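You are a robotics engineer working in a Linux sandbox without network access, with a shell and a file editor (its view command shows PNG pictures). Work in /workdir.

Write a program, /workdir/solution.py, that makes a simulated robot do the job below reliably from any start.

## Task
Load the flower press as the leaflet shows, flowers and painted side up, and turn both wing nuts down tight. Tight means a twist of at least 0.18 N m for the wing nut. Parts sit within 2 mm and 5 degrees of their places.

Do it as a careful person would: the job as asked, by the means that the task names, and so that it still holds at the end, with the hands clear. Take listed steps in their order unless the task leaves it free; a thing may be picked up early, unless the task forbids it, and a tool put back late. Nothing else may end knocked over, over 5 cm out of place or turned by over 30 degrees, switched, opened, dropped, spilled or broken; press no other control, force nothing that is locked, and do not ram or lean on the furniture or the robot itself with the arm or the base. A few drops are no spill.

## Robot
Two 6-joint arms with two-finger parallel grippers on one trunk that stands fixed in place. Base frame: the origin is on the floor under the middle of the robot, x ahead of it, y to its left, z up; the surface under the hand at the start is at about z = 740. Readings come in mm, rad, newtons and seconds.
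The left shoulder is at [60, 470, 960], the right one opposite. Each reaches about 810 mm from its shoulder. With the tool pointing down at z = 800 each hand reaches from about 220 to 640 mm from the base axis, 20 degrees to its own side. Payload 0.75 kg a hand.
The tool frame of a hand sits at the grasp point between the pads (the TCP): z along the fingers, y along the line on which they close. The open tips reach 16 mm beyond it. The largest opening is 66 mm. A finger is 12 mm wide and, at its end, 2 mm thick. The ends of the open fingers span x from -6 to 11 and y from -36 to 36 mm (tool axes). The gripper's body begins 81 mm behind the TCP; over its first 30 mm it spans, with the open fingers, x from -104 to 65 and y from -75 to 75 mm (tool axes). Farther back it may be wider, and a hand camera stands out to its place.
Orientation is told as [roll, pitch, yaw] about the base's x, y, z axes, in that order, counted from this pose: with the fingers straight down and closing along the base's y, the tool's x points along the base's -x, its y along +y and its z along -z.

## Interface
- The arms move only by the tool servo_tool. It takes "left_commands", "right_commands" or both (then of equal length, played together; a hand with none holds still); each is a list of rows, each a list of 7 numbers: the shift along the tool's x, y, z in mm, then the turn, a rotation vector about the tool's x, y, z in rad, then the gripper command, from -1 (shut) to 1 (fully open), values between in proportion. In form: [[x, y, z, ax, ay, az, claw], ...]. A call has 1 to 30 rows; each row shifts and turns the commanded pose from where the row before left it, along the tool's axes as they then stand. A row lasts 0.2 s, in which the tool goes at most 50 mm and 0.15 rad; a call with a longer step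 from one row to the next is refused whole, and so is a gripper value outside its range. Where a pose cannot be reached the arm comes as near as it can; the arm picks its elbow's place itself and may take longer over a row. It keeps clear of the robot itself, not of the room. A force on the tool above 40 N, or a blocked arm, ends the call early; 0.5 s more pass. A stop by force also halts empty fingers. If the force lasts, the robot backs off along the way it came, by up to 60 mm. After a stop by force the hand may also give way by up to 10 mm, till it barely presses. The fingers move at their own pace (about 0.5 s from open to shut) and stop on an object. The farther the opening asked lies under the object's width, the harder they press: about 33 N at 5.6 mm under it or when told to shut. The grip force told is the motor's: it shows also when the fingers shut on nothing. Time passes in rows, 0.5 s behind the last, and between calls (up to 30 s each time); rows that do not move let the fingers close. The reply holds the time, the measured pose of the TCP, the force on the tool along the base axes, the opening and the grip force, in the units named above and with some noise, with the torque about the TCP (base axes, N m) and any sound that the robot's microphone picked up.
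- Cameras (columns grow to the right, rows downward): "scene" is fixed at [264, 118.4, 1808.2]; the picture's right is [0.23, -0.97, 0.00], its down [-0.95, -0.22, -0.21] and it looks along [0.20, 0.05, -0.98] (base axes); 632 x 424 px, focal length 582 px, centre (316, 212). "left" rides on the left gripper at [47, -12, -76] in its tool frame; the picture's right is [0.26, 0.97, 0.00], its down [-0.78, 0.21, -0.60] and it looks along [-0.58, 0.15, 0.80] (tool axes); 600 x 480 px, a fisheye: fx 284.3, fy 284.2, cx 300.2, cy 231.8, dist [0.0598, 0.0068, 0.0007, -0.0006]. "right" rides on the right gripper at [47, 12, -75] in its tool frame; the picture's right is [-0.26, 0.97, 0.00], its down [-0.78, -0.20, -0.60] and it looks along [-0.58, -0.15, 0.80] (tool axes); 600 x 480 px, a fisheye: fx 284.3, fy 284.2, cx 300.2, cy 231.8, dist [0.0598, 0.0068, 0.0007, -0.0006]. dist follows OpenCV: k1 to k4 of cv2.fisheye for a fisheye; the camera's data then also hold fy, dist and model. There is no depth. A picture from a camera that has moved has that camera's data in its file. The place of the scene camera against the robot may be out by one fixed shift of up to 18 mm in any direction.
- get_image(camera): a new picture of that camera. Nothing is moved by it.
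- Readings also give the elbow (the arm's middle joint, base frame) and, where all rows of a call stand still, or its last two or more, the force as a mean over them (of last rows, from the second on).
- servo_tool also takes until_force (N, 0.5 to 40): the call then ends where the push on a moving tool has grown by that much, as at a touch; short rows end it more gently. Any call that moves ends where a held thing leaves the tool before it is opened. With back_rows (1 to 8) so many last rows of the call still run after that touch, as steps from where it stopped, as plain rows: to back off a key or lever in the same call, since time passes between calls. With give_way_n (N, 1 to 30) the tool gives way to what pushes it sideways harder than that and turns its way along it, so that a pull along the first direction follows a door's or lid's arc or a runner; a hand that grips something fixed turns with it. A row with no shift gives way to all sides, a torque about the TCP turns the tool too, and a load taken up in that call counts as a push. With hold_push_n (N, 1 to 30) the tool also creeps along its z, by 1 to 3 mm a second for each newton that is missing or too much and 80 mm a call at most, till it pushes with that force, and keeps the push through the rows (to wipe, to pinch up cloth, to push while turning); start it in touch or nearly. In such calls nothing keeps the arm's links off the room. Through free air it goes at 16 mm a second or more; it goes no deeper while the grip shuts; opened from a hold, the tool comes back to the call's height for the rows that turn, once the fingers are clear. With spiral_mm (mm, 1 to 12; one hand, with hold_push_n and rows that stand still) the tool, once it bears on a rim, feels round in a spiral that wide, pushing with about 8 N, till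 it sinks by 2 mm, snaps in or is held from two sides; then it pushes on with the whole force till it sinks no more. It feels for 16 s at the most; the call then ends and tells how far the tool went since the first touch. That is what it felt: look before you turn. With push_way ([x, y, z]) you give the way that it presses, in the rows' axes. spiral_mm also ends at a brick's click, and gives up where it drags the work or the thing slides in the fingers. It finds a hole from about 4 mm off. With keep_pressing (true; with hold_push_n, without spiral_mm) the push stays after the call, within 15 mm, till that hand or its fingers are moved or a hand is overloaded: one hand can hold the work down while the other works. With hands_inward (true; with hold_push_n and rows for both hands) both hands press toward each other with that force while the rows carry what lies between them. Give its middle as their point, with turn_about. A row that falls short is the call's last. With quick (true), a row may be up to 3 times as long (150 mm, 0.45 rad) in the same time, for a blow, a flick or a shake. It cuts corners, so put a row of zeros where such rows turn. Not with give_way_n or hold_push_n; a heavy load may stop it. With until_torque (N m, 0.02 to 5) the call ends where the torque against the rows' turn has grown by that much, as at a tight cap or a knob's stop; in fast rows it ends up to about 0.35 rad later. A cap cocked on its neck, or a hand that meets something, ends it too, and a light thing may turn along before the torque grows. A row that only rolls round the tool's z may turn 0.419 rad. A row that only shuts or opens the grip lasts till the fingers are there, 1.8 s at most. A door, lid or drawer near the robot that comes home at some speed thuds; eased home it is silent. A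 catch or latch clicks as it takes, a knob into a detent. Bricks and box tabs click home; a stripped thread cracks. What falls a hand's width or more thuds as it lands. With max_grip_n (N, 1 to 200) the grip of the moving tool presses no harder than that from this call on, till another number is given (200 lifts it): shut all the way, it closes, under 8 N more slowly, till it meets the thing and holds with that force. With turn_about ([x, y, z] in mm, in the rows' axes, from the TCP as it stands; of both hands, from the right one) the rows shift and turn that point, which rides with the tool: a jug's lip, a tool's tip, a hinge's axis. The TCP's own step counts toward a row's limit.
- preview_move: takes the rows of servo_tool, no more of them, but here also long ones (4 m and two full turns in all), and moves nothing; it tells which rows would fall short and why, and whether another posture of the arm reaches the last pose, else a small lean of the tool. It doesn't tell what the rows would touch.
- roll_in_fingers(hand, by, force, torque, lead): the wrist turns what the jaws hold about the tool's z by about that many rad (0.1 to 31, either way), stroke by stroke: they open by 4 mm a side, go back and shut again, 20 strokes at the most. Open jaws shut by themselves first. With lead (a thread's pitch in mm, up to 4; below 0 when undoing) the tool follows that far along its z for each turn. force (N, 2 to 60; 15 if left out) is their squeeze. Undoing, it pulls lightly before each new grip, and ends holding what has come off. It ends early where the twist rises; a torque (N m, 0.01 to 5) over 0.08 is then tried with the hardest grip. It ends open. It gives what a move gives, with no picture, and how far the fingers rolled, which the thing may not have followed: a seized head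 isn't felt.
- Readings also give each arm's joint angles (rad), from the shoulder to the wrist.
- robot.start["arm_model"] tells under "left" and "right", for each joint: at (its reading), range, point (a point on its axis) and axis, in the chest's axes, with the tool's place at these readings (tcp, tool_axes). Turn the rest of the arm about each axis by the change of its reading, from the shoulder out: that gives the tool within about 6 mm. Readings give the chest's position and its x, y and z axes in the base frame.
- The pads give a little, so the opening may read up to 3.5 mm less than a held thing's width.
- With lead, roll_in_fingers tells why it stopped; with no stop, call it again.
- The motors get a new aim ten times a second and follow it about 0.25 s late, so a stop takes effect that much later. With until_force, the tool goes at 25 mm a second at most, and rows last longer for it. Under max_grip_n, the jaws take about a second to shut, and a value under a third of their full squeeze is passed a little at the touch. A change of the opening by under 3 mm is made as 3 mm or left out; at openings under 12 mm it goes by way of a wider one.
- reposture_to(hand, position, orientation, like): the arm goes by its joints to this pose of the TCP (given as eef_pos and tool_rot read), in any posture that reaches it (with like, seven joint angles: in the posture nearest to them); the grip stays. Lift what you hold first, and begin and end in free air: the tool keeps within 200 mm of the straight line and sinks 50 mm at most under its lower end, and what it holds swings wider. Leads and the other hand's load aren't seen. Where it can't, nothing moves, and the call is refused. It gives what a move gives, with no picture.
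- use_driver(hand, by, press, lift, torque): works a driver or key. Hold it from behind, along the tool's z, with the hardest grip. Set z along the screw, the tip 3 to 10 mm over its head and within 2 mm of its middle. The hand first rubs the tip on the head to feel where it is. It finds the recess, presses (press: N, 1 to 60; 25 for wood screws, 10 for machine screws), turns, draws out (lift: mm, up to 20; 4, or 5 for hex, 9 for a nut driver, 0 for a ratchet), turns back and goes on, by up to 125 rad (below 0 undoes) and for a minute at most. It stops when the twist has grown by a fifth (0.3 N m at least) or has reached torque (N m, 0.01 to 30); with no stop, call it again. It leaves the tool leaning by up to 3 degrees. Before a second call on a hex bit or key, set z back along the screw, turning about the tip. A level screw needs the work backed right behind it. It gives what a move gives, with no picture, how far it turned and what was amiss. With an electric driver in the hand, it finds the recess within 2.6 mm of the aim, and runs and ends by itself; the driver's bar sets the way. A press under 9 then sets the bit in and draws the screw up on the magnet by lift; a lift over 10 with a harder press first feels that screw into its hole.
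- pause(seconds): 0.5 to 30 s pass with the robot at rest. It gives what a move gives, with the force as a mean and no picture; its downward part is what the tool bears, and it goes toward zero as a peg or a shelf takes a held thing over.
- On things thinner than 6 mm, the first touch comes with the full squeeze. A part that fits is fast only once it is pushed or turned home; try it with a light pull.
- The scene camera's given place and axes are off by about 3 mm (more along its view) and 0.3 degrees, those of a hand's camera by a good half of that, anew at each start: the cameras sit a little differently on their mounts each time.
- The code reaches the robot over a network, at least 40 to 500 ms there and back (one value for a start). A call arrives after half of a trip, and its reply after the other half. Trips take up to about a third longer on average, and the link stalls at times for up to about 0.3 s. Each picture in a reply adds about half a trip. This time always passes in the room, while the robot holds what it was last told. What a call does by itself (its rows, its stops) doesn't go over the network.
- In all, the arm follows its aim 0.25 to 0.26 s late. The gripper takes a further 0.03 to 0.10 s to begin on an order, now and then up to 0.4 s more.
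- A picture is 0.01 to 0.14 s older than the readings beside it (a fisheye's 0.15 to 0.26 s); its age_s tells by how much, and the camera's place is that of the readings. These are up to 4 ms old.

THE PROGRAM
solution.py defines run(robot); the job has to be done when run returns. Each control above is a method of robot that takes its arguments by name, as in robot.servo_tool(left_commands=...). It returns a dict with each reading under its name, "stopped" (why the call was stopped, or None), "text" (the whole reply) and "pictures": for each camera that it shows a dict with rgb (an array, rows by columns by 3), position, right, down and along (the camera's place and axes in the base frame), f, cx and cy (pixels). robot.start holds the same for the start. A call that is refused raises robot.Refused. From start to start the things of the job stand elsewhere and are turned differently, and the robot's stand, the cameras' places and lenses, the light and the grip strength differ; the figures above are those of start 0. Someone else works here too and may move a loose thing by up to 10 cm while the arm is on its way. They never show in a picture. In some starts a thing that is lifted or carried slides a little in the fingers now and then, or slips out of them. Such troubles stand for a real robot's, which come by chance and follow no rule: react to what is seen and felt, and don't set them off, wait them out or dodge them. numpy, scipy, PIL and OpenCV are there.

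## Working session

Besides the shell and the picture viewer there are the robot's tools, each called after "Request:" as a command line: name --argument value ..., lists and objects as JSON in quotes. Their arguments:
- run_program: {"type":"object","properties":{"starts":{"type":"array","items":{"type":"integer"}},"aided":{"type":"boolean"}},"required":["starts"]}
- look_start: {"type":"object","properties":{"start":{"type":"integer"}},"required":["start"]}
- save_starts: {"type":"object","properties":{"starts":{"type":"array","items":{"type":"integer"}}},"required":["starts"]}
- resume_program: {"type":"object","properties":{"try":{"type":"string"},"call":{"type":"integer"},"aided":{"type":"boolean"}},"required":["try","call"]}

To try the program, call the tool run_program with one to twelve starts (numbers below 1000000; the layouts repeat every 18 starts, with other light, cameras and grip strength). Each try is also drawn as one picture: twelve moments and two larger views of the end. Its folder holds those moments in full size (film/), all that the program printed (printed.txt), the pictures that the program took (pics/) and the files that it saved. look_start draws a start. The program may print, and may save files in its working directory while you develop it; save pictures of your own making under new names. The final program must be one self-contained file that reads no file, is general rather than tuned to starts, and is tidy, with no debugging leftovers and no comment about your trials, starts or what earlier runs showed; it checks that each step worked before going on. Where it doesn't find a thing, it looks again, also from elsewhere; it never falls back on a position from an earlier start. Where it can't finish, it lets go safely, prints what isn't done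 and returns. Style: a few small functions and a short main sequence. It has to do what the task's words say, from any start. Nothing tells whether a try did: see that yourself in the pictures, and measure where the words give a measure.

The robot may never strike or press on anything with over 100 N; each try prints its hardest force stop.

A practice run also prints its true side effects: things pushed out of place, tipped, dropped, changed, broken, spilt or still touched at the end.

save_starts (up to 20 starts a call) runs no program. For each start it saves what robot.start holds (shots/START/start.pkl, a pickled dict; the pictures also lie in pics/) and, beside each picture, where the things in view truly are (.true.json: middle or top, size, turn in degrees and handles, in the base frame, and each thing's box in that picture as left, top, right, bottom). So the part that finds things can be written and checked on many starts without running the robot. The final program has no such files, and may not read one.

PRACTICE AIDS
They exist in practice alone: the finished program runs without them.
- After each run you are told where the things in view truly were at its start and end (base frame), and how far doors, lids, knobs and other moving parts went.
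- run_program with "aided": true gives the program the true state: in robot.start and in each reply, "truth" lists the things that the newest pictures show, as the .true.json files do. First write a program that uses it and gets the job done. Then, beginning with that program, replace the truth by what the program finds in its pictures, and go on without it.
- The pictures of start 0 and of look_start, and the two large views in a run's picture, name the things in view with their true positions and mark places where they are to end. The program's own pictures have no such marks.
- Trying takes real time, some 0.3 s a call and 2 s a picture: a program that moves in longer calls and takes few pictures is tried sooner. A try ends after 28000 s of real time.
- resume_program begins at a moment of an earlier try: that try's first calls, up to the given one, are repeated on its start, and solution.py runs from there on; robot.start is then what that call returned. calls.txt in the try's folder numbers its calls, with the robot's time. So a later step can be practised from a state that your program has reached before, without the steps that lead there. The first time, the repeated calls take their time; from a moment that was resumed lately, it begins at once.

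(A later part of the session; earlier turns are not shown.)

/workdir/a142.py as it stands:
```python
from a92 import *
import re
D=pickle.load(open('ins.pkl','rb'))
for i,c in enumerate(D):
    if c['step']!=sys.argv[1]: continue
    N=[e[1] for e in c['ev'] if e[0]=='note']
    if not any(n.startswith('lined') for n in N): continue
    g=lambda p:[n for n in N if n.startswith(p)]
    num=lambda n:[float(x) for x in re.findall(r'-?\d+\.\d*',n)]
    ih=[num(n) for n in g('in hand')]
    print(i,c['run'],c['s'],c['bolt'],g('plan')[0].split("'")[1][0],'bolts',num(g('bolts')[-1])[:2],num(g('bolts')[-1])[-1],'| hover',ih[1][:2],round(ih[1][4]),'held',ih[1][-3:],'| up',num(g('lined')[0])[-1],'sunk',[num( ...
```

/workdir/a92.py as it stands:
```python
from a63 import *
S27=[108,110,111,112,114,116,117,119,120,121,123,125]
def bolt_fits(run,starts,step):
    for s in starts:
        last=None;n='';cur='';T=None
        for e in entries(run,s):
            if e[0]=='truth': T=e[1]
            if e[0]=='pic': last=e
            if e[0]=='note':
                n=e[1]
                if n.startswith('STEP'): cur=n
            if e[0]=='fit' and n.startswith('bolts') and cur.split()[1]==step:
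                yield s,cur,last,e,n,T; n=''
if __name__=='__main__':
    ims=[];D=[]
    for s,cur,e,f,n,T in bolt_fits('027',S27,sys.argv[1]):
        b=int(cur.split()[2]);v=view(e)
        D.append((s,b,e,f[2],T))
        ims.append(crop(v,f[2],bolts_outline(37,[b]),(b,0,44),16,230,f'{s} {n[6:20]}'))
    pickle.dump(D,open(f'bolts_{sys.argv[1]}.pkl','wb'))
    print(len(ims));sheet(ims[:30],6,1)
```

```bash
cd /workdir
python a142.py start_nut | cut -c1-190 | tail -45; cat exp/bare.py
```

```text
2 030 126 -70 r bolts [0.85, -1.25] -0.0 | hover [0.18, 0.03] -7 held [0.05, 0.25, 21.57] | up 5.01 sunk [2.05] tilts [4] seat [0.83] []
3 030 126 70 l bolts [1.38, -0.91] 0.0 | hover [-0.24, 0.2] 43 held [0.69, 0.15, 22.05] | up 4.38 sunk [1.92] tilts [3] seat [0.83] []
6 030 127 -70 r bolts [1.02, 0.55] -0.0 | hover [0.11, -0.08] -2 held [-0.31, 0.13, 23.05] | up 6.0 sunk [1.61] tilts [-6] seat [0.83] []
7 030 127 70 l bolts [1.28, 0.76] -0.0 | hover [0.07, -0.0] 6 held [-0.33, 0.14, 22.85] | up 5.39 sunk [2.74] tilts [3] seat [0.83] []
10 030 129 -70 r bolts [-0.36, -0.57] -0.0 | hover [0.16, -0.0] -3 held [0.52, 0.16, 22.54] | up 4.22 sunk [1.69] tilts [-11] seat [0.83] []
11 030 129 70 l bolts [-0.56, 0.67] 0.0 | hover [0.19, -0.03] -6 held [0.56, -0.01, 23.11] | up 4.01 sunk [1.35] tilts [15] seat [0.83] []
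14 030 131 -70 r bolts [0.03, -0.87] 0.0 | hover [0.06, -0.05] 5 held [0.29, -0.06, 21.89] | up 4.87 sunk [2.57] tilts [2] seat [0.83] []
15 030 131 70 l bolts [0.54, -0.58] 0.0 | hover [0.04, 0.03] 8 held [0.96, 0.0, 23.1] | up 4.21 sunk [1.99] tilts [4] seat [0.83] []
18 030 132 -70 r bolts [0.23, -0.85] 0.0 | hover [0.2, -0.02] -9 held [0.6, 0.11, 22.97] | up 4.41 sunk [2.0] tilts [-5] seat [0.83] []
28 030 133 -70 r bolts [-5.4, -0.07] 0.0 | hover [-0.17, -0.2] 16 held [-0.5, 0.24, 23.12] | up 5.55 sunk [-0.41, -0.74, -0.79] tilts [-5, -21, -15] seat [0.4] ['the nut did not go onto the 
29 030 133 -70 r bolts [-5.7, 0.38] -0.0 | hover [0.19, -0.04] -8 held [0.21, 0.32, 22.26] | up 4.46 sunk [-1.28, -1.22] tilts [16, 22, -593] seat [0.33] ['the nut is not in the fingers']
30 030 133 -70 r bolts [-6.17, 6.6] -0.0 | hover [0.03, 0.21] 7 held [-0.67, 0.47, 22.98] | up 3.21 sunk [3.56] tilts [-15] seat [0.31] ['the wing nut is not on its bolt']
31 030 133 -70 r bolts [-4.65, 3.35] -0.0 | hover [0.12, 0.05] -5 held [5.76, 0.42, 22.82] | up 3.7 sunk [-1.39, 3.71] tilts [11, -8, -5, 323] seat [0.33] ['the wing nut is not on its bolt']
36 030 136 -70 r bolts [0.37, -0.33] -0.0 | hover [0.23, -0.03] -16 held [-0.34, 0.27, 21.8] | up 5.08 sunk [1.41] tilts [-18] seat [0.83] []
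38 030 136 70 r bolts [0.15, -0.21] 0.0 | hover [0.12, 0.06] -8 held [-0.42, 0.23, 22.77] | up 3.99 sunk [1.72] tilts [-2] seat [0.83] []
41 030 139 -70 r bolts [0.9, -0.54] -0.0 | hover [0.07, 0.08] 0 held [0.53, 0.33, 22.69] | up 5.0 sunk [2.09] tilts [4] seat [0.83] []
42 030 139 70 r bolts [0.71, -0.01] 0.0 | hover [0.01, -0.04] 0 held [-0.23, 0.42, 22.55] | up 5.03 sunk [1.82] tilts [-4] seat [0.83] []
50 030 140 -70 l bolts [0.0, -0.14] 0.0 | hover [-0.13, -0.02] 20 held [0.14, -0.05, 22.2] | up 6.15 sunk [1.89] tilts [-2] seat [0.83] []
51 030 140 70 l bolts [-0.67, 0.8] -0.0 | hover [0.21, -0.01] -10 held [-0.02, -0.13, 21.92] | up 4.12 sunk [1.51] tilts [0] seat [0.83] []
54 030 142 -70 r bolts [1.37, -1.31] -0.0 | hover [-0.12, -0.14] 21 held [1.06, 0.09, 22.91] | up 5.17 sunk [1.99] tilts [11] seat [0.83] []
57 030 142 70 r bolts [-0.62, -3.14] 0.0 | hover [-0.0, 0.11] -4 held [0.81, -0.03, 22.59] | up 9.24 sunk [2.24] tilts [-10] seat [0.83] []


def end_hold_low(arm, press):
    end = np.sign(press[1, 0]) * arm.sign
    poses = (press @ Grasp((75 * end, 0, -4), 54, 0, 90 + 90 * end, -tilt).pose for tilt in (42, 45, 38))
    return next((pose for pose in poses if arm.reaches(pose)), None)

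def straddle2(job, arm, nut, height, near):
    view = arm.look()
    nut, shown = max((nut_on(view, shift(*nut[:2, 3], RESTING["base"] + STACK + 1), [z], 8) for z in (height, height + 2, height - 2)), key=lambda f: f[1])
    note("truth", truth(arm))
    across = (hand(*nut[:2, 3], RESTING["base"] + STACK + 21 + max(height, min(3, height + 3)), heading(nut) + quarter) for quarter in (-np.pi / 2, np.pi / 2))
    arm.settle(min(across, key=lambda pose: abs(arm.solve(pose)[5] - near)), 1.5, straight=True, pace=.6)
    return nut

def unstroke(arm):
    arm.grip(18)
    aim, count = arm.aim + .008 * DIP, 0
    while arm.aim[5] > -1.6 and count < 140:
        count += 1
        arm.roll(aim, arm.aim[5] - .02, .04)
        status(arm, "undo")
        if arm.read("torque")[2] < -1.0: break
    arm.roll(aim, arm.joints()[5] + .3, .1)
    arm.grip(48)
    arm.roll(aim - .008 * DIP, -1.7, .4)

def body(robot):
    job = Job(robot)
    if not all(attempt(job, step) for step in (survey, clear_site, bring_base)): return
    bolt = -70
    note("STEP start_nut -70"); save(job)
    if not attempt(job, lambda job: job.nuts or start_nut(job, bolt)): return
    note("STEP tighten -70"); save(job)
    arm, other = sides(job, bolt)
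    look_at_press(job, other)
    goal = end_hold_low(other, job.press.pose)
    other.grip(66); travel(other, goal @ shift(z=-25)); other.settle(goal, 1.5, straight=True, pace=.4)
    note("holder", other.grip(0)); other.send([other.aim + .015 * DIP] * 2)
    job.busy = [arm, other]
    over = place(job.press.pose, (bolt, 0, STACK + 52))
    arm.grip(48)
    travel(arm, hand(*over, bearing(arm, over) + 1.7))
    nut, stops, n = job.press.pose @ shift(bolt, 0, STACK + 2), 0, 0
    while n < 30 and stops < 2:
        nut = straddle2(job, arm, nut, (STROKES - n + stops) / 2, -1.1)
        n += 1
        turned, fast = stroke(arm, .04 if n > 9 else .14)
        stops += fast
        note("STROKE", n, round(turned, 2), fast)
    if stops:
        h = (STROKES - n + 1) / 2
        nut = straddle2(job, arm, nut, h, 1.1)
        unstroke(arm)
        for _ in range(3):
            nut = straddle2(job, arm, nut, h, -1.1)
            note("STROKE again", stroke(arm, .04))
        nut = straddle2(job, arm, nut, h, -1.1)
    let_go(job)
    job.use(None)Traceback (most recent call last):
  File "/workdir/a142.py", line 11, in <module>
    print(i,c['run'],c['s'],c['bolt'],g('plan')[0].split("'")[1][0],'bolts',num(g('bolts')[-1])[:2],num(g('bolts')[-1])[-1],'| hover',ih[1][:2],round(ih[1][4]),'held',ih[1][-3:],'| up',num(g('lined')[0])[-1],'sunk',[num(n)[0] for n in g('SUNK')],'tilts',[round(x[4]) for x in ih[2:]],'seat',[num(n)[3] for n in g('seated')],[n[8:40] for n in g('TROUBLE')])
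                                      ~~~~~~~~~~~~~~~~~~~~~~~^^^
IndexError: list index out of range
```

```bash
cd /workdir && sed -n 10,16p runs/034_start163/notes.txt | cut -c1-200; sed -n 10,46p runs/034_start146/notes.txt | cut -c1-170; cat a130.py
```

```text
STEP clear_site - t 259.0 call 94
plan ('left', 'nut', array([295.,  67., 747.]), 0, np.float64(3.1), array([ 280., -180.,  743.]))
refit nut [-0.14  0.26 -0.28 46.28 -4.63  0.14] 0.67
refit nut [ -0.19   0.26   0.38  13.53 -23.14   2.18] 0.76
stopped left None ["left hand out of reach, approached as far as the arm can: row 2 (row 2: the arm would meet the robot's body; short by 4.0 mm and 0.0 rad)"]
TROUBLE the hand was stopped on its way to the nut
STEP clear_site - t 280.0 call 104
STEP clear_site - t 240.9 call 92
plan ('left', 'nut', array([267., 177., 747.]), 0, np.float64(1.9), array([ 280., -180.,  740.]))
refit nut [ 0.06 -0.32 -0.54  5.73  0.79 -1.11] 0.62
refit nut [0.03 0.17 0.25 5.06 1.34 0.11] 0.62
at grasp [-0.26 -1.48  0.32  5.24  3.31 -2.04]
in hand nut [-0.71 -1.33  0.01 -2.09 14.71  2.4 ] 0.64 32.5 [10.07  0.31 19.76]
in hand nut [  1.54  -0.17  -0.08  -5.34 -59.34   6.87] 0.66 32.5 [11.08  0.24 20.11]
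set down [ 1.63 -0.36  0.8   1.86 -2.63  0.51]
small [ 280. -180.  750.] [0.69] ('nut', array([ 279.61, -180.65,  739.85]), np.float64(1.0))
plan None
plan ('right', 'nut', array([507.,   2., 747.]), 0, np.float64(1.1), array([ 391., -135.,  747.]))
refit nut [ -0.08   0.02   1.45 -10.09  -2.13  -4.44] 0.76
refit nut [-0.12  0.24  0.23  4.02 -7.24 -5.49] 0.72
at grasp [-1.98  0.27  0.43  0.68 -8.17 -0.42]
in hand nut [-0.55  0.31 -0.14 -3.9  -6.5  -6.67] 0.67 32.5 [15.16 -0.05  5.73]
in hand nut [ 0.12  0.09 -0.13  1.96 -8.64  3.54] 0.59 32.5 [15.33  0.09  5.71]
set down [-0.66 -0.3   0.07  0.8   2.56  0.5 ]
small [ 399.5 -135.   750. ] [0.72, 0.5, 0.35] ('nut', array([ 390.04, -137.82,  746.48]), np.float64(-0.0))
plan ('right', 'nut', array([ 390., -138.,  746.]), 0, np.float64(2.2), array([280., 195., 741.]))
refit nut [  0.12   0.11  -0.7   30.13  -2.33 340.08] 0.67
refit nut [  0.02  -0.07   0.24  -2.79  17.12 333.47] 0.79
at grasp [-0.56  1.11 -0.82 -4.26 -4.65 -1.32]
stopped right stopped in row 1 (right hand): the held thing left the tool; the commanded pose is now the measured one []
width 0.0
TROUBLE the fingers missed the nut
STEP clear_site - t 407.0 call 168
small [377.73 122.39 750.  ] [0.8, 0.58, 0.44] ('washer', array([377.05, 122.18, 755.83]), np.float64(1.0))
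small [498.84 134.02 750.  ] [0.86, 0.62, 0.5] ('washer', array([498.09, 133.97, 755.51]), np.float64(1.0))
small [ 279.63 -180.62  750.  ] [0.66] ('nut', array([ 279.83, -180.83,  739.99]), np.float64(1.0))
small [ 398.08 -137.85  750.  ] [] None
small [ 343.64 -118.18  750.  ] [0.71, 0.36, 0.36] ('nut', array([ 352.78, -125.78,  749.59]), np.float64(-0.48))
groups {} [('base', 0.8, 602.0, 93.0, 754.0), ('daisy', 0.95, 584.0, -155.0, 757.0), ('fern', 0.95, 573.0, -70.0, 755.0), ('board', 0.95, 429.0, -383.0, 753.0), ('pad', 0
plan ('left', 'nut', array([ 353., -126.,  750.]), 0, np.float64(5.8), array([ 385., -150.,  744.]))
refit nut [ 0.27 -0.04 -0.26  9.96  5.    6.52] 0.65
stopped left None ["left hand out of reach, approached as far as the arm can: row 3 (row 3: the arm would meet the robot's body; short by 9.0 mm and 0.0 rad)"]
TROUBLE the hand was stopped on its way to the nut
STEP clear_site - t 632.3 call 252
from a92 import *
import glob
# all "out of reach" stops over recent runs
for run in ('030','032'):
  for d in sorted(glob.glob(f'runs/{run}_start*')):
    s=int(d.split('start')[1]);pend=None
    for e in entries(run,s):
        if e[0]=='note' and 'out of reach' in e[1]: pend=e[1]
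        elif e[0]=='move' and pend:
            side=e[1];M=forward(side,e[3]);N=forward(side,e[4])
            w=M[:3,3]-HAND*M[:3,2]
            x,y,z=place(M,SHELL).T
            print(run,s,side,'tcp',M[:3,3].round(),'z',M[:3,2].round(2),'x',M[:3,0].round(2),'wrist',w.round(),'q',e[3].round(2),'margin',(np.min(x+.5*np.maximum(z-806,0))-TRUNK).round(),pend[pend.find('(row'):][:70])
            pend=None
```

```bash
cd /workdir && wc -l src/*
```

```text
   28 src/a0_const.py
   73 src/a_geom.py
  206 src/c_see.py
  203 src/d_find.py
  186 src/e_arm.py
  238 src/f_survey.py
  167 src/g_plan.py
  234 src/h_skills.py
  170 src/i_steps.py
   47 src/j_main.py
 1552 total
```

```bash
cd /workdir && cat src/a_geom.py src/a0_const.py src/c_see.py
```

```text
from collections import Counter
from contextlib import suppress
from itertools import product

import cv2
import numpy as np
from scipy.spatial.transform import Rotation

inv = np.linalg.inv
norm = np.linalg.norm


def frame(R=np.eye(3), p=(0, 0, 0)):
    M = np.eye(4)
    M[:3, :3], M[:3, 3] = R, p
    return M


def shift(x=0, y=0, z=0):
    return frame(p=(x, y, z))


def turn(axis, angle):
    c, s = np.cos(angle), np.sin(angle)
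    i, j = {"x": (1, 2), "y": (2, 0), "z": (0, 1)}[axis]
    M = np.eye(4)
    M[i, i], M[i, j], M[j, i], M[j, j] = c, -s, s, c
    return M


def twist(v):
    return frame(cv2.Rodrigues(np.array(v[3:], float))[0], v[:3])


def untwist(M):
    R = M[:3, :3]
    sine = np.array([R[2, 1] - R[1, 2], R[0, 2] - R[2, 0], R[1, 0] - R[0, 1]]) / 2
    return np.concatenate([M[:3, 3], sine * np.arctan2(norm(sine), (np.trace(R) - 1) / 2) / (norm(sine) + 1e-18)])


def place(M, points):
    return np.asarray(points, float) @ M[:3, :3].T + M[:3, 3]


def flat(x, y, z, yaw):
    return shift(x, y, z) @ turn("z", yaw)


def heading(M):
    return np.arctan2(M[1, 0], M[0, 0])


DOWN = turn("y", np.pi)
SHOULDER = {"left": np.array([60., 470, 960]), "right": np.array([60., -470, 960])}
UPPER, BEND, FORE, HAND = 305.82, 0.19547, 300., 199.75


def forward(side, q):
    """Pose of the TCP for the six joint angles."""
    return (shift(*SHOULDER[side]) @ turn("z", q[0]) @ turn("y", q[1] + BEND) @ shift(z=UPPER)
            @ turn("y", q[2] - BEND) @ shift(z=FORE) @ turn("z", q[3]) @ turn("y", q[4])
            @ turn("z", q[5]) @ shift(z=HAND))


def inverse(side, M):
    """Joint angles for a pose of the TCP; a pose out of reach gives a straight elbow."""
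    w = M[:3, 3] - HAND * M[:3, 2] - SHOULDER[side]
    elbow = np.arccos(np.clip((w @ w - UPPER ** 2 - FORE ** 2) / (2 * UPPER * FORE), -1, 1))
    waist = np.arctan2(w[1], w[0])
    lean = np.arctan2(norm(w[:2]), w[2]) - np.arctan2(FORE * np.sin(elbow), UPPER + FORE * np.cos(elbow))
    W = (turn("z", waist) @ turn("y", lean + elbow)).T @ M
    return np.array([waist, lean - BEND, elbow + BEND, np.arctan2(W[1, 2], W[0, 2]),
                     np.arccos(np.clip(W[2, 2], -1, 1)), np.arctan2(W[2, 1], -W[2, 0])])
TABLE = 740.
BOLTS, BOLT_LENGTH = (-70, 70), 48
LOOSE = (20, 20, 20, .2, .2, .2)
THICKNESS = {"pad": 4, "daisy": 3, "violet": 3, "fern": 3, "board": 12, "base": 14}
MOUNT = {side: frame(Rotation.from_euler("xyz", (-36.65, 0, 90 + 14.83 * s), degrees=True).as_matrix(), (47.1, 12.55 * s, -75.75))
         for side, s in (("left", -1), ("right", 1))}
FINGER = np.array([(7., 0, 16), (-2, 0, 16), (7, 4, 15), (-17, 0, -54), (20, 0, -60), (30, 28, -59), (-36, 41, -81)])
METAL = (.27, .14)
CONTRAST = np.array([(200, -200, 0), (65, 65, -130), (25, 25, 25)], np.float32)
WING = np.array([(5.7, 1.4), (11.3, 3.4), (17, 10.3), (16.3, 17.2), (11.6, 17.8), (8.9, 16.3), (5.3, 8.6)])
RESTING = {"pad": TABLE + 18, "daisy": TABLE + 17, "violet": TABLE + 17, "fern": TABLE + 17, "base": TABLE + 14}
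BAND = np.array([3, 18, 6, 3.2, 4.5, 3.9]) * 1e-3
SOFTNESS = np.array([0, 1, .36, 1.12, .49, 1])
ERRORS = np.array([.02, .015, .015, .04, .03, .05] + [1.5] * 3 + [.004] * 3 + [2.5] * 3 + [.012] * 2)
TRUNK, CLEAR, CELL = 201., 850., 2.5
SHELL = np.array([(x * a, y * b, z) for x, y, z in ((14, 62, -60), (25, 25, -162)) for a in (1, -1) for b in (1, -1)] + [(-94, 0, -149), (56, 0, -80)])
PINCH = np.array([2.5, 0, 11])
LAYERS = ("pad", "daisy", "pad", "violet", "pad", "fern", "pad", "board")
TIGHT, STROKES, HOLD = .65, 12, .025
RIDGE = TABLE + 16
STANCES = {"nut": [shift(z=z) @ turn("y", pitch) @ turn("z", roll) @ shift(z=-9) for z, pitch, roll in
                   ((9, 0, 0), (7, 1.57, 0), (7, 1.57, .34), (7, 1.57, -.34), (5.6, 2.08, 0))],
           "washer": [shift(z=z) @ turn("y", pitch) for z, pitch in ((2, 0), (6, 0), (16, 0), (4, .25), (10, .6), (12, .95))]}
SMALL_SLACK = {"nut": (3, 3, 1, .02, .02, .1), "washer": (3, 3, 1, .05, .05, .01)}
STACK = sum(THICKNESS[kind] for kind in LAYERS)
FORCE = {"pad": 10, "daisy": 8, "violet": 8, "fern": 8, "board": 25, "base": 200, "washer": 200, "nut": 25}
FAIR = {"pad": .6, "daisy": .6, "violet": .6, "fern": .6, "board": .6, "base": .45, "washer": .4, "nut": .4}
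SHOWN = .45


# ---------------------------------------------------------------- pictures

class View:
    """A picture of a hand camera, and the camera's pose in the frame in which things are sought."""

    def __init__(self, picture, mount, joints, opening):
        self.joints, self.pose = joints, mount
        self.focal, self.centre = np.array([picture["f"], picture["fy"]]), np.array([picture["cx"], picture["cy"]])
        self.lens = np.r_[picture["dist"][::-1], 1]
        self.clear = self.free_of_fingers(picture["rgb"].shape[:2], opening)
        rgb = cv2.GaussianBlur(picture["rgb"].astype(np.float32), (0, 0), .6) + 2
        r, g, b = cv2.split(rgb)
        table = (g > .97 * r) & (g > 1.1 * b) & (g > 50) & (self.clear > 0)
        self.rgb = rgb / np.median(rgb[table] if table.any() else rgb.reshape(-1, 3), 0)

    def free_of_fingers(self, shape, opening):
        rows, columns = np.indices(shape)
        clear = (np.hypot(columns - self.centre[0], rows - self.centre[1]) < 340) & (rows < 410)
        clear = clear.astype(np.uint8)
        share = np.linspace(0, 1, 6)[:, None, None, None]
        hull = (FINGER[:, None] * share + FINGER * (1 - share)).reshape(-1, 3) + (0, opening / 2, 0)
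        for sign in (1, -1):
            cv2.fillConvexPoly(clear, cv2.convexHull(self.pixels(np.eye(4), hull * (1, sign, 1)).astype(np.int32)), 0)
        return cv2.erode(clear, np.ones((7, 7), np.uint8)).astype(np.float32)

    def pixels(self, pose, points):
        p = place(inv(self.pose) @ pose, points)
        off_axis = np.hypot(p[..., 0], p[..., 1]) + 1e-9
        angle = np.arctan2(off_axis, p[..., 2])
        return p[..., :2] * (angle * np.polyval(self.lens, angle ** 2) / off_axis)[..., None] * self.focal + self.centre

    def colours(self, pose, points):
        """For a 2-D array of points: tint (red and blue, against the table's), brightness and whether seen."""
        pixels = self.pixels(pose, points)
        rgb = sample(self.rgb, pixels)
        return tint_of(rgb), rgb[..., 1], sample(self.clear, pixels) > .99


def tint_of(rgb):
    return np.log((rgb[..., ::2] + 1e-3) / (rgb[..., 1:2] + 1e-3))


def grid(half_x, half_y, step):
    x, y = np.meshgrid(np.arange(-half_x, half_x + step / 2, step), np.arange(-half_y, half_y + step / 2, step))
    return np.dstack([x, y, 0 * x])


def sample(image, pixels):
    return cv2.remap(image, pixels.astype(np.float32), None, cv2.INTER_LINEAR)


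def ring(centre, radius, count):
    """Outline of a level circle: rows of point, tangent and weight."""
    a = np.linspace(0, 2 * np.pi, count, endpoint=False)
    return np.c_[centre + radius * np.c_[np.cos(a), np.sin(a), 0 * a], -np.sin(a), np.cos(a), 0 * a, 1 + 0 * a]


def line(start, end, count, weight=1.):
    way = np.subtract(end, start, dtype=float)
    return np.c_[start + np.outer((np.arange(count) + .5) / count, way), np.tile([*way / norm(way), weight], (count, 1))]


def slab(eye, thickness):
    """Outline of a plate whose top is at z = 0; where a side shows, its edges are less distinct."""
    corners = np.array([(1, -1), (1, 1), (-1, 1), (-1, -1), (1, -1)]) * (85, 27)
    sides = []
    for a, b in zip(corners, corners[1:]):
        shows = (eye[:2] - (a + b) / 2) @ (a + b) > 0
        for z in {-thickness * shows, 0 if thickness > 8 else -thickness * shows}:
            sides.append(line((*a, z), (*b, z), 45, .2 if shows else 1))
    return np.vstack(sides)


def plate_outline(thickness):
    return lambda eye: np.vstack([slab(eye, thickness)] + [ring((x, 0, 0), 3.7, 20) for x in BOLTS])


def bolt_outline(eye, x, low):
    """The silhouette of a bolt, anticlockwise: its flanks and the far rim of its chamfered tip."""
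    away = np.array([x - eye[0], -eye[1], 0]) + (1e-6, 0, 0)
    sine, slant = min(3 / norm(away), 1), norm(away) / (eye[2] - BOLT_LENGTH)
    away /= norm(away)
    left, right = ((x, 0, 0) + 3 * (side * np.sqrt(1 - sine ** 2) * np.cross((0, 0, 1), away) - sine * away) for side in (1, -1))
    rim = ring((x, 0, BOLT_LENGTH - 1), 3, 40)
    outward = (rim[:, :3] - (x, 0, 0)) @ away / 3
    rim[outward * slant > 1, :3] = ring((x, 0, BOLT_LENGTH), 2, 40)[outward * slant > 1, :3]
    foot, top = (0, 0, max(low + 2.5, BOLT_LENGTH - 20)), (0, 0, BOLT_LENGTH - 1.5)
    return np.vstack([line(right + foot, right + top, 12, min(slant, 1)), rim[outward > -sine], line(left + top, left + foot, 12, min(slant, 1))])


def bolts_outline(stack, bolts=BOLTS):
    return lambda eye: np.vstack([bolt_outline(eye, x, stack) for x in bolts])


def press_outline(stack):
    """Outline of the base, whose top is at z = 0, under a stack of some height."""
    return lambda eye: np.vstack([slab(eye, THICKNESS["base"] + stack) + (0, 0, stack, 0, 0, 0, 0), bolts_outline(stack)(eye)])


def washer_outline(eye):
    """Of each of its two walls, the rim that shows against the ground."""
    rows = np.vstack([ring(0, 9, 40), ring(0, 3.5, 20)])
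    rows[:, 2] = -2 * ((rows[:, :2] @ eye[:2] > 0) == (np.arange(60) < 40))
    return rows


def nut_outline(eye):
    """Rims of the hub and of the wings: z is the nut's axis, from its foot, and y runs along the wings."""
    parts, face = [], 1.4 * np.sign(eye[0])
    for z, radius, faces in ((0, 7, eye[2] < 0), (8.3, 6, eye[2] > 8.3)):
        rim = ring((0, 0, z), radius, 24)
        parts += [rim, ring((0, 0, z), 3.4, 16)] if faces else [rim[rim[:, :2] @ eye[:2] > 0]]
    for side in (1, -1):
        for (y, z), (y2, z2) in zip(WING, WING[1:]):
            shows = (z2 - z) * (side * eye[1] - y) > (y2 - y) * (eye[2] - z)
            parts += [line((x, side * y, z), (x, side * y2, z2), 5, .5 if shows else 1) for x in (face, -face)[:1 + shows]]
    rows = np.vstack(parts)
    sight = eye - rows[:, :3]
    x, y, z = (rows[:, :3] + np.arange(1, 26.)[:, None, None] * sight / norm(sight, axis=1, keepdims=True)).T
    hub = (abs(np.hypot(x, y) - 5) < 1.7 - z / 8.3) & (abs(z - 4.15) < 4)
    wing = (abs(x) < 1.2) & np.all([(z2 - z1) * (abs(y) - y1) < (y2 - y1) * (z - z1) for (y1, z1), (y2, z2) in zip(WING, np.roll(WING, -1, 0))], 0)
    return rows[~np.any(hub | wing, 1)]


OUTLINES = {kind: plate_outline(thickness) for kind, thickness in THICKNESS.items()}
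OUTLINES.update(base=press_outline(0), washer=washer_outline, nut=nut_outline)


def project(view, pose, outline):
    """The rows of an outline, their pixels and the directions along them in the picture."""
    rows = outline((inv(pose) @ view.pose)[:3, 3])
    pixels = view.pixels(pose, rows[:, :3])
    along = view.pixels(pose, rows[:, :3] + .1 * rows[:, 3:6]) - pixels
    return rows, pixels, along / (norm(along, axis=1, keepdims=True) + 1e-12)


def trace(view, pose, outline, radius):
    """Finds the edge across each point of an outline, within so many pixels."""
    rows, pixels, along = project(view, pose, outline)
    across = along[:, ::-1] * (-1, 1)
    steps = np.arange(-radius - 1, radius + 1.1, .5)
    spots = pixels[:, None] + across[:, None] * steps[:, None]
    profile = sum(sample(view.rgb, spots + k * along[:, None]) for k in (-1, 0, 1)) @ CONTRAST.T / 3
    slope = norm(profile[:, 2:] - profile[:, :-2], axis=2)
    best = np.argmax(slope[:, 1:-1] * np.exp(-.5 * (steps[2:-2] / radius) ** 2), 1)
    a, b, c = (slope[np.arange(len(rows)), best + k] for k in range(3))
    offset = steps[2 + best] + .5 * np.clip(.5 * (a - c) / np.minimum(a - 2 * b + c, -1e-6), -1, 1)
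    seen = sample(view.clear, spots).min(1) > .99
    return rows[seen, :3], (pixels + across * offset[:, None])[seen], across[seen], rows[seen, 6], b[seen] > 4


def fit(view, guess, outline, slack, radii=(12, 8, 5, 3, 2, 2), pivot=None):
    """Moves a pose until its outline lies on the picture's edges; slack is how far it may shift and turn about a pivot.

    Gives the pose, its information matrix and the share of the visible outline that was matched.
    """
    pivot = guess if pivot is None else pivot
    change, prior, attached = np.zeros(6), np.diag(1 / np.square(slack)), inv(pivot) @ guess

    def misses(change):
        return ((view.pixels(pivot @ twist(change) @ attached, points) - edge) * across).sum(1)

    for radius in radii:
        points, edge, across, worth, found = trace(view, pivot @ twist(change) @ attached, outline, radius)
        slopes = np.stack([misses(change + 1e-4 * e) - misses(change - 1e-4 * e) for e in np.eye(6)], 1) / 2e-4
        for _ in range(3):
            miss = misses(change)
            pull = slopes.T * worth * found / (1 + (miss / (.2 * radius)) ** 2) * (2 / radius) ** 2
            information = pull @ slopes
            change = change - np.linalg.solve(information + prior, pull @ miss + prior @ change)
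    return pivot @ twist(change) @ attached, information, worth[found & (abs(misses(change)) < .8)].sum() / (worth.sum() + 8)


def any_edge(view, spots, across):
    step = np.square((sample(view.rgb, spots + 1.5 * across) - sample(view.rgb, spots - 1.5 * across)) @ CONTRAST.T).sum(2)
    return step / (step + 150)


def outer_edge(view, spots, across):
    """Whether the ground's tint ends just here, as it does at no shadow and at no glint."""
    ground, outer, inner = (tint_of(sample(view.rgb, spots + k * across)) for k in (12, 2, -2))
    return np.exp(-np.square(norm(outer - ground, axis=2) / .15)) - np.exp(-np.square(norm(inner - ground, axis=2) / .15))


def evidence(view, pose, outline, offsets, judge):
    """How much edge a picture shows along an outline, for each of many small shifts of its pose."""
    rows, pixels, along = project(view, pose, outline)
    slopes = [view.pixels(shift(*e) @ pose, rows[:, :3]) - pixels for e in np.eye(3)]
    worth = rows[:, 6] * (sample(view.clear, pixels[None])[0] > .99)
    return judge(view, pixels + np.tensordot(offsets, slopes, 1), along[:, ::-1] * (-1, 1)) @ worth / (worth.sum() + 8)


def seek(view, guesses, outline, slack, span, pivot=None, judge=any_edge, tries=8, radii=(3, 2, 2)):
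    """Slides some guesses by up to span mm, level or in a pivot's x and y, and gives the best fit of the likeliest."""
    step = min(norm(guesses[0][:3, 3] - view.pose[:3, 3]) / 150, span / 6)
    offsets = grid(span, span, step).reshape(-1, 3) @ (np.eye(3) if pivot is None else pivot[:3, :3].T)
    scores = np.array([evidence(view, guess, outline, offsets, judge) for guess in guesses])
    fits = []
    for _ in range(tries):
        which, where = np.unravel_index(scores.argmax(), scores.shape)
        scores[which, norm(offsets - offsets[where], axis=1) < 2.1 * step] = 0
        start = shift(*offsets[where]) @ guesses[which]
        fits.append(fit(view, start, outline, slack, radii, shift(*start[:3, 3]) if pivot is None else pivot))
    return max(fits, key=lambda found: found[2])
```

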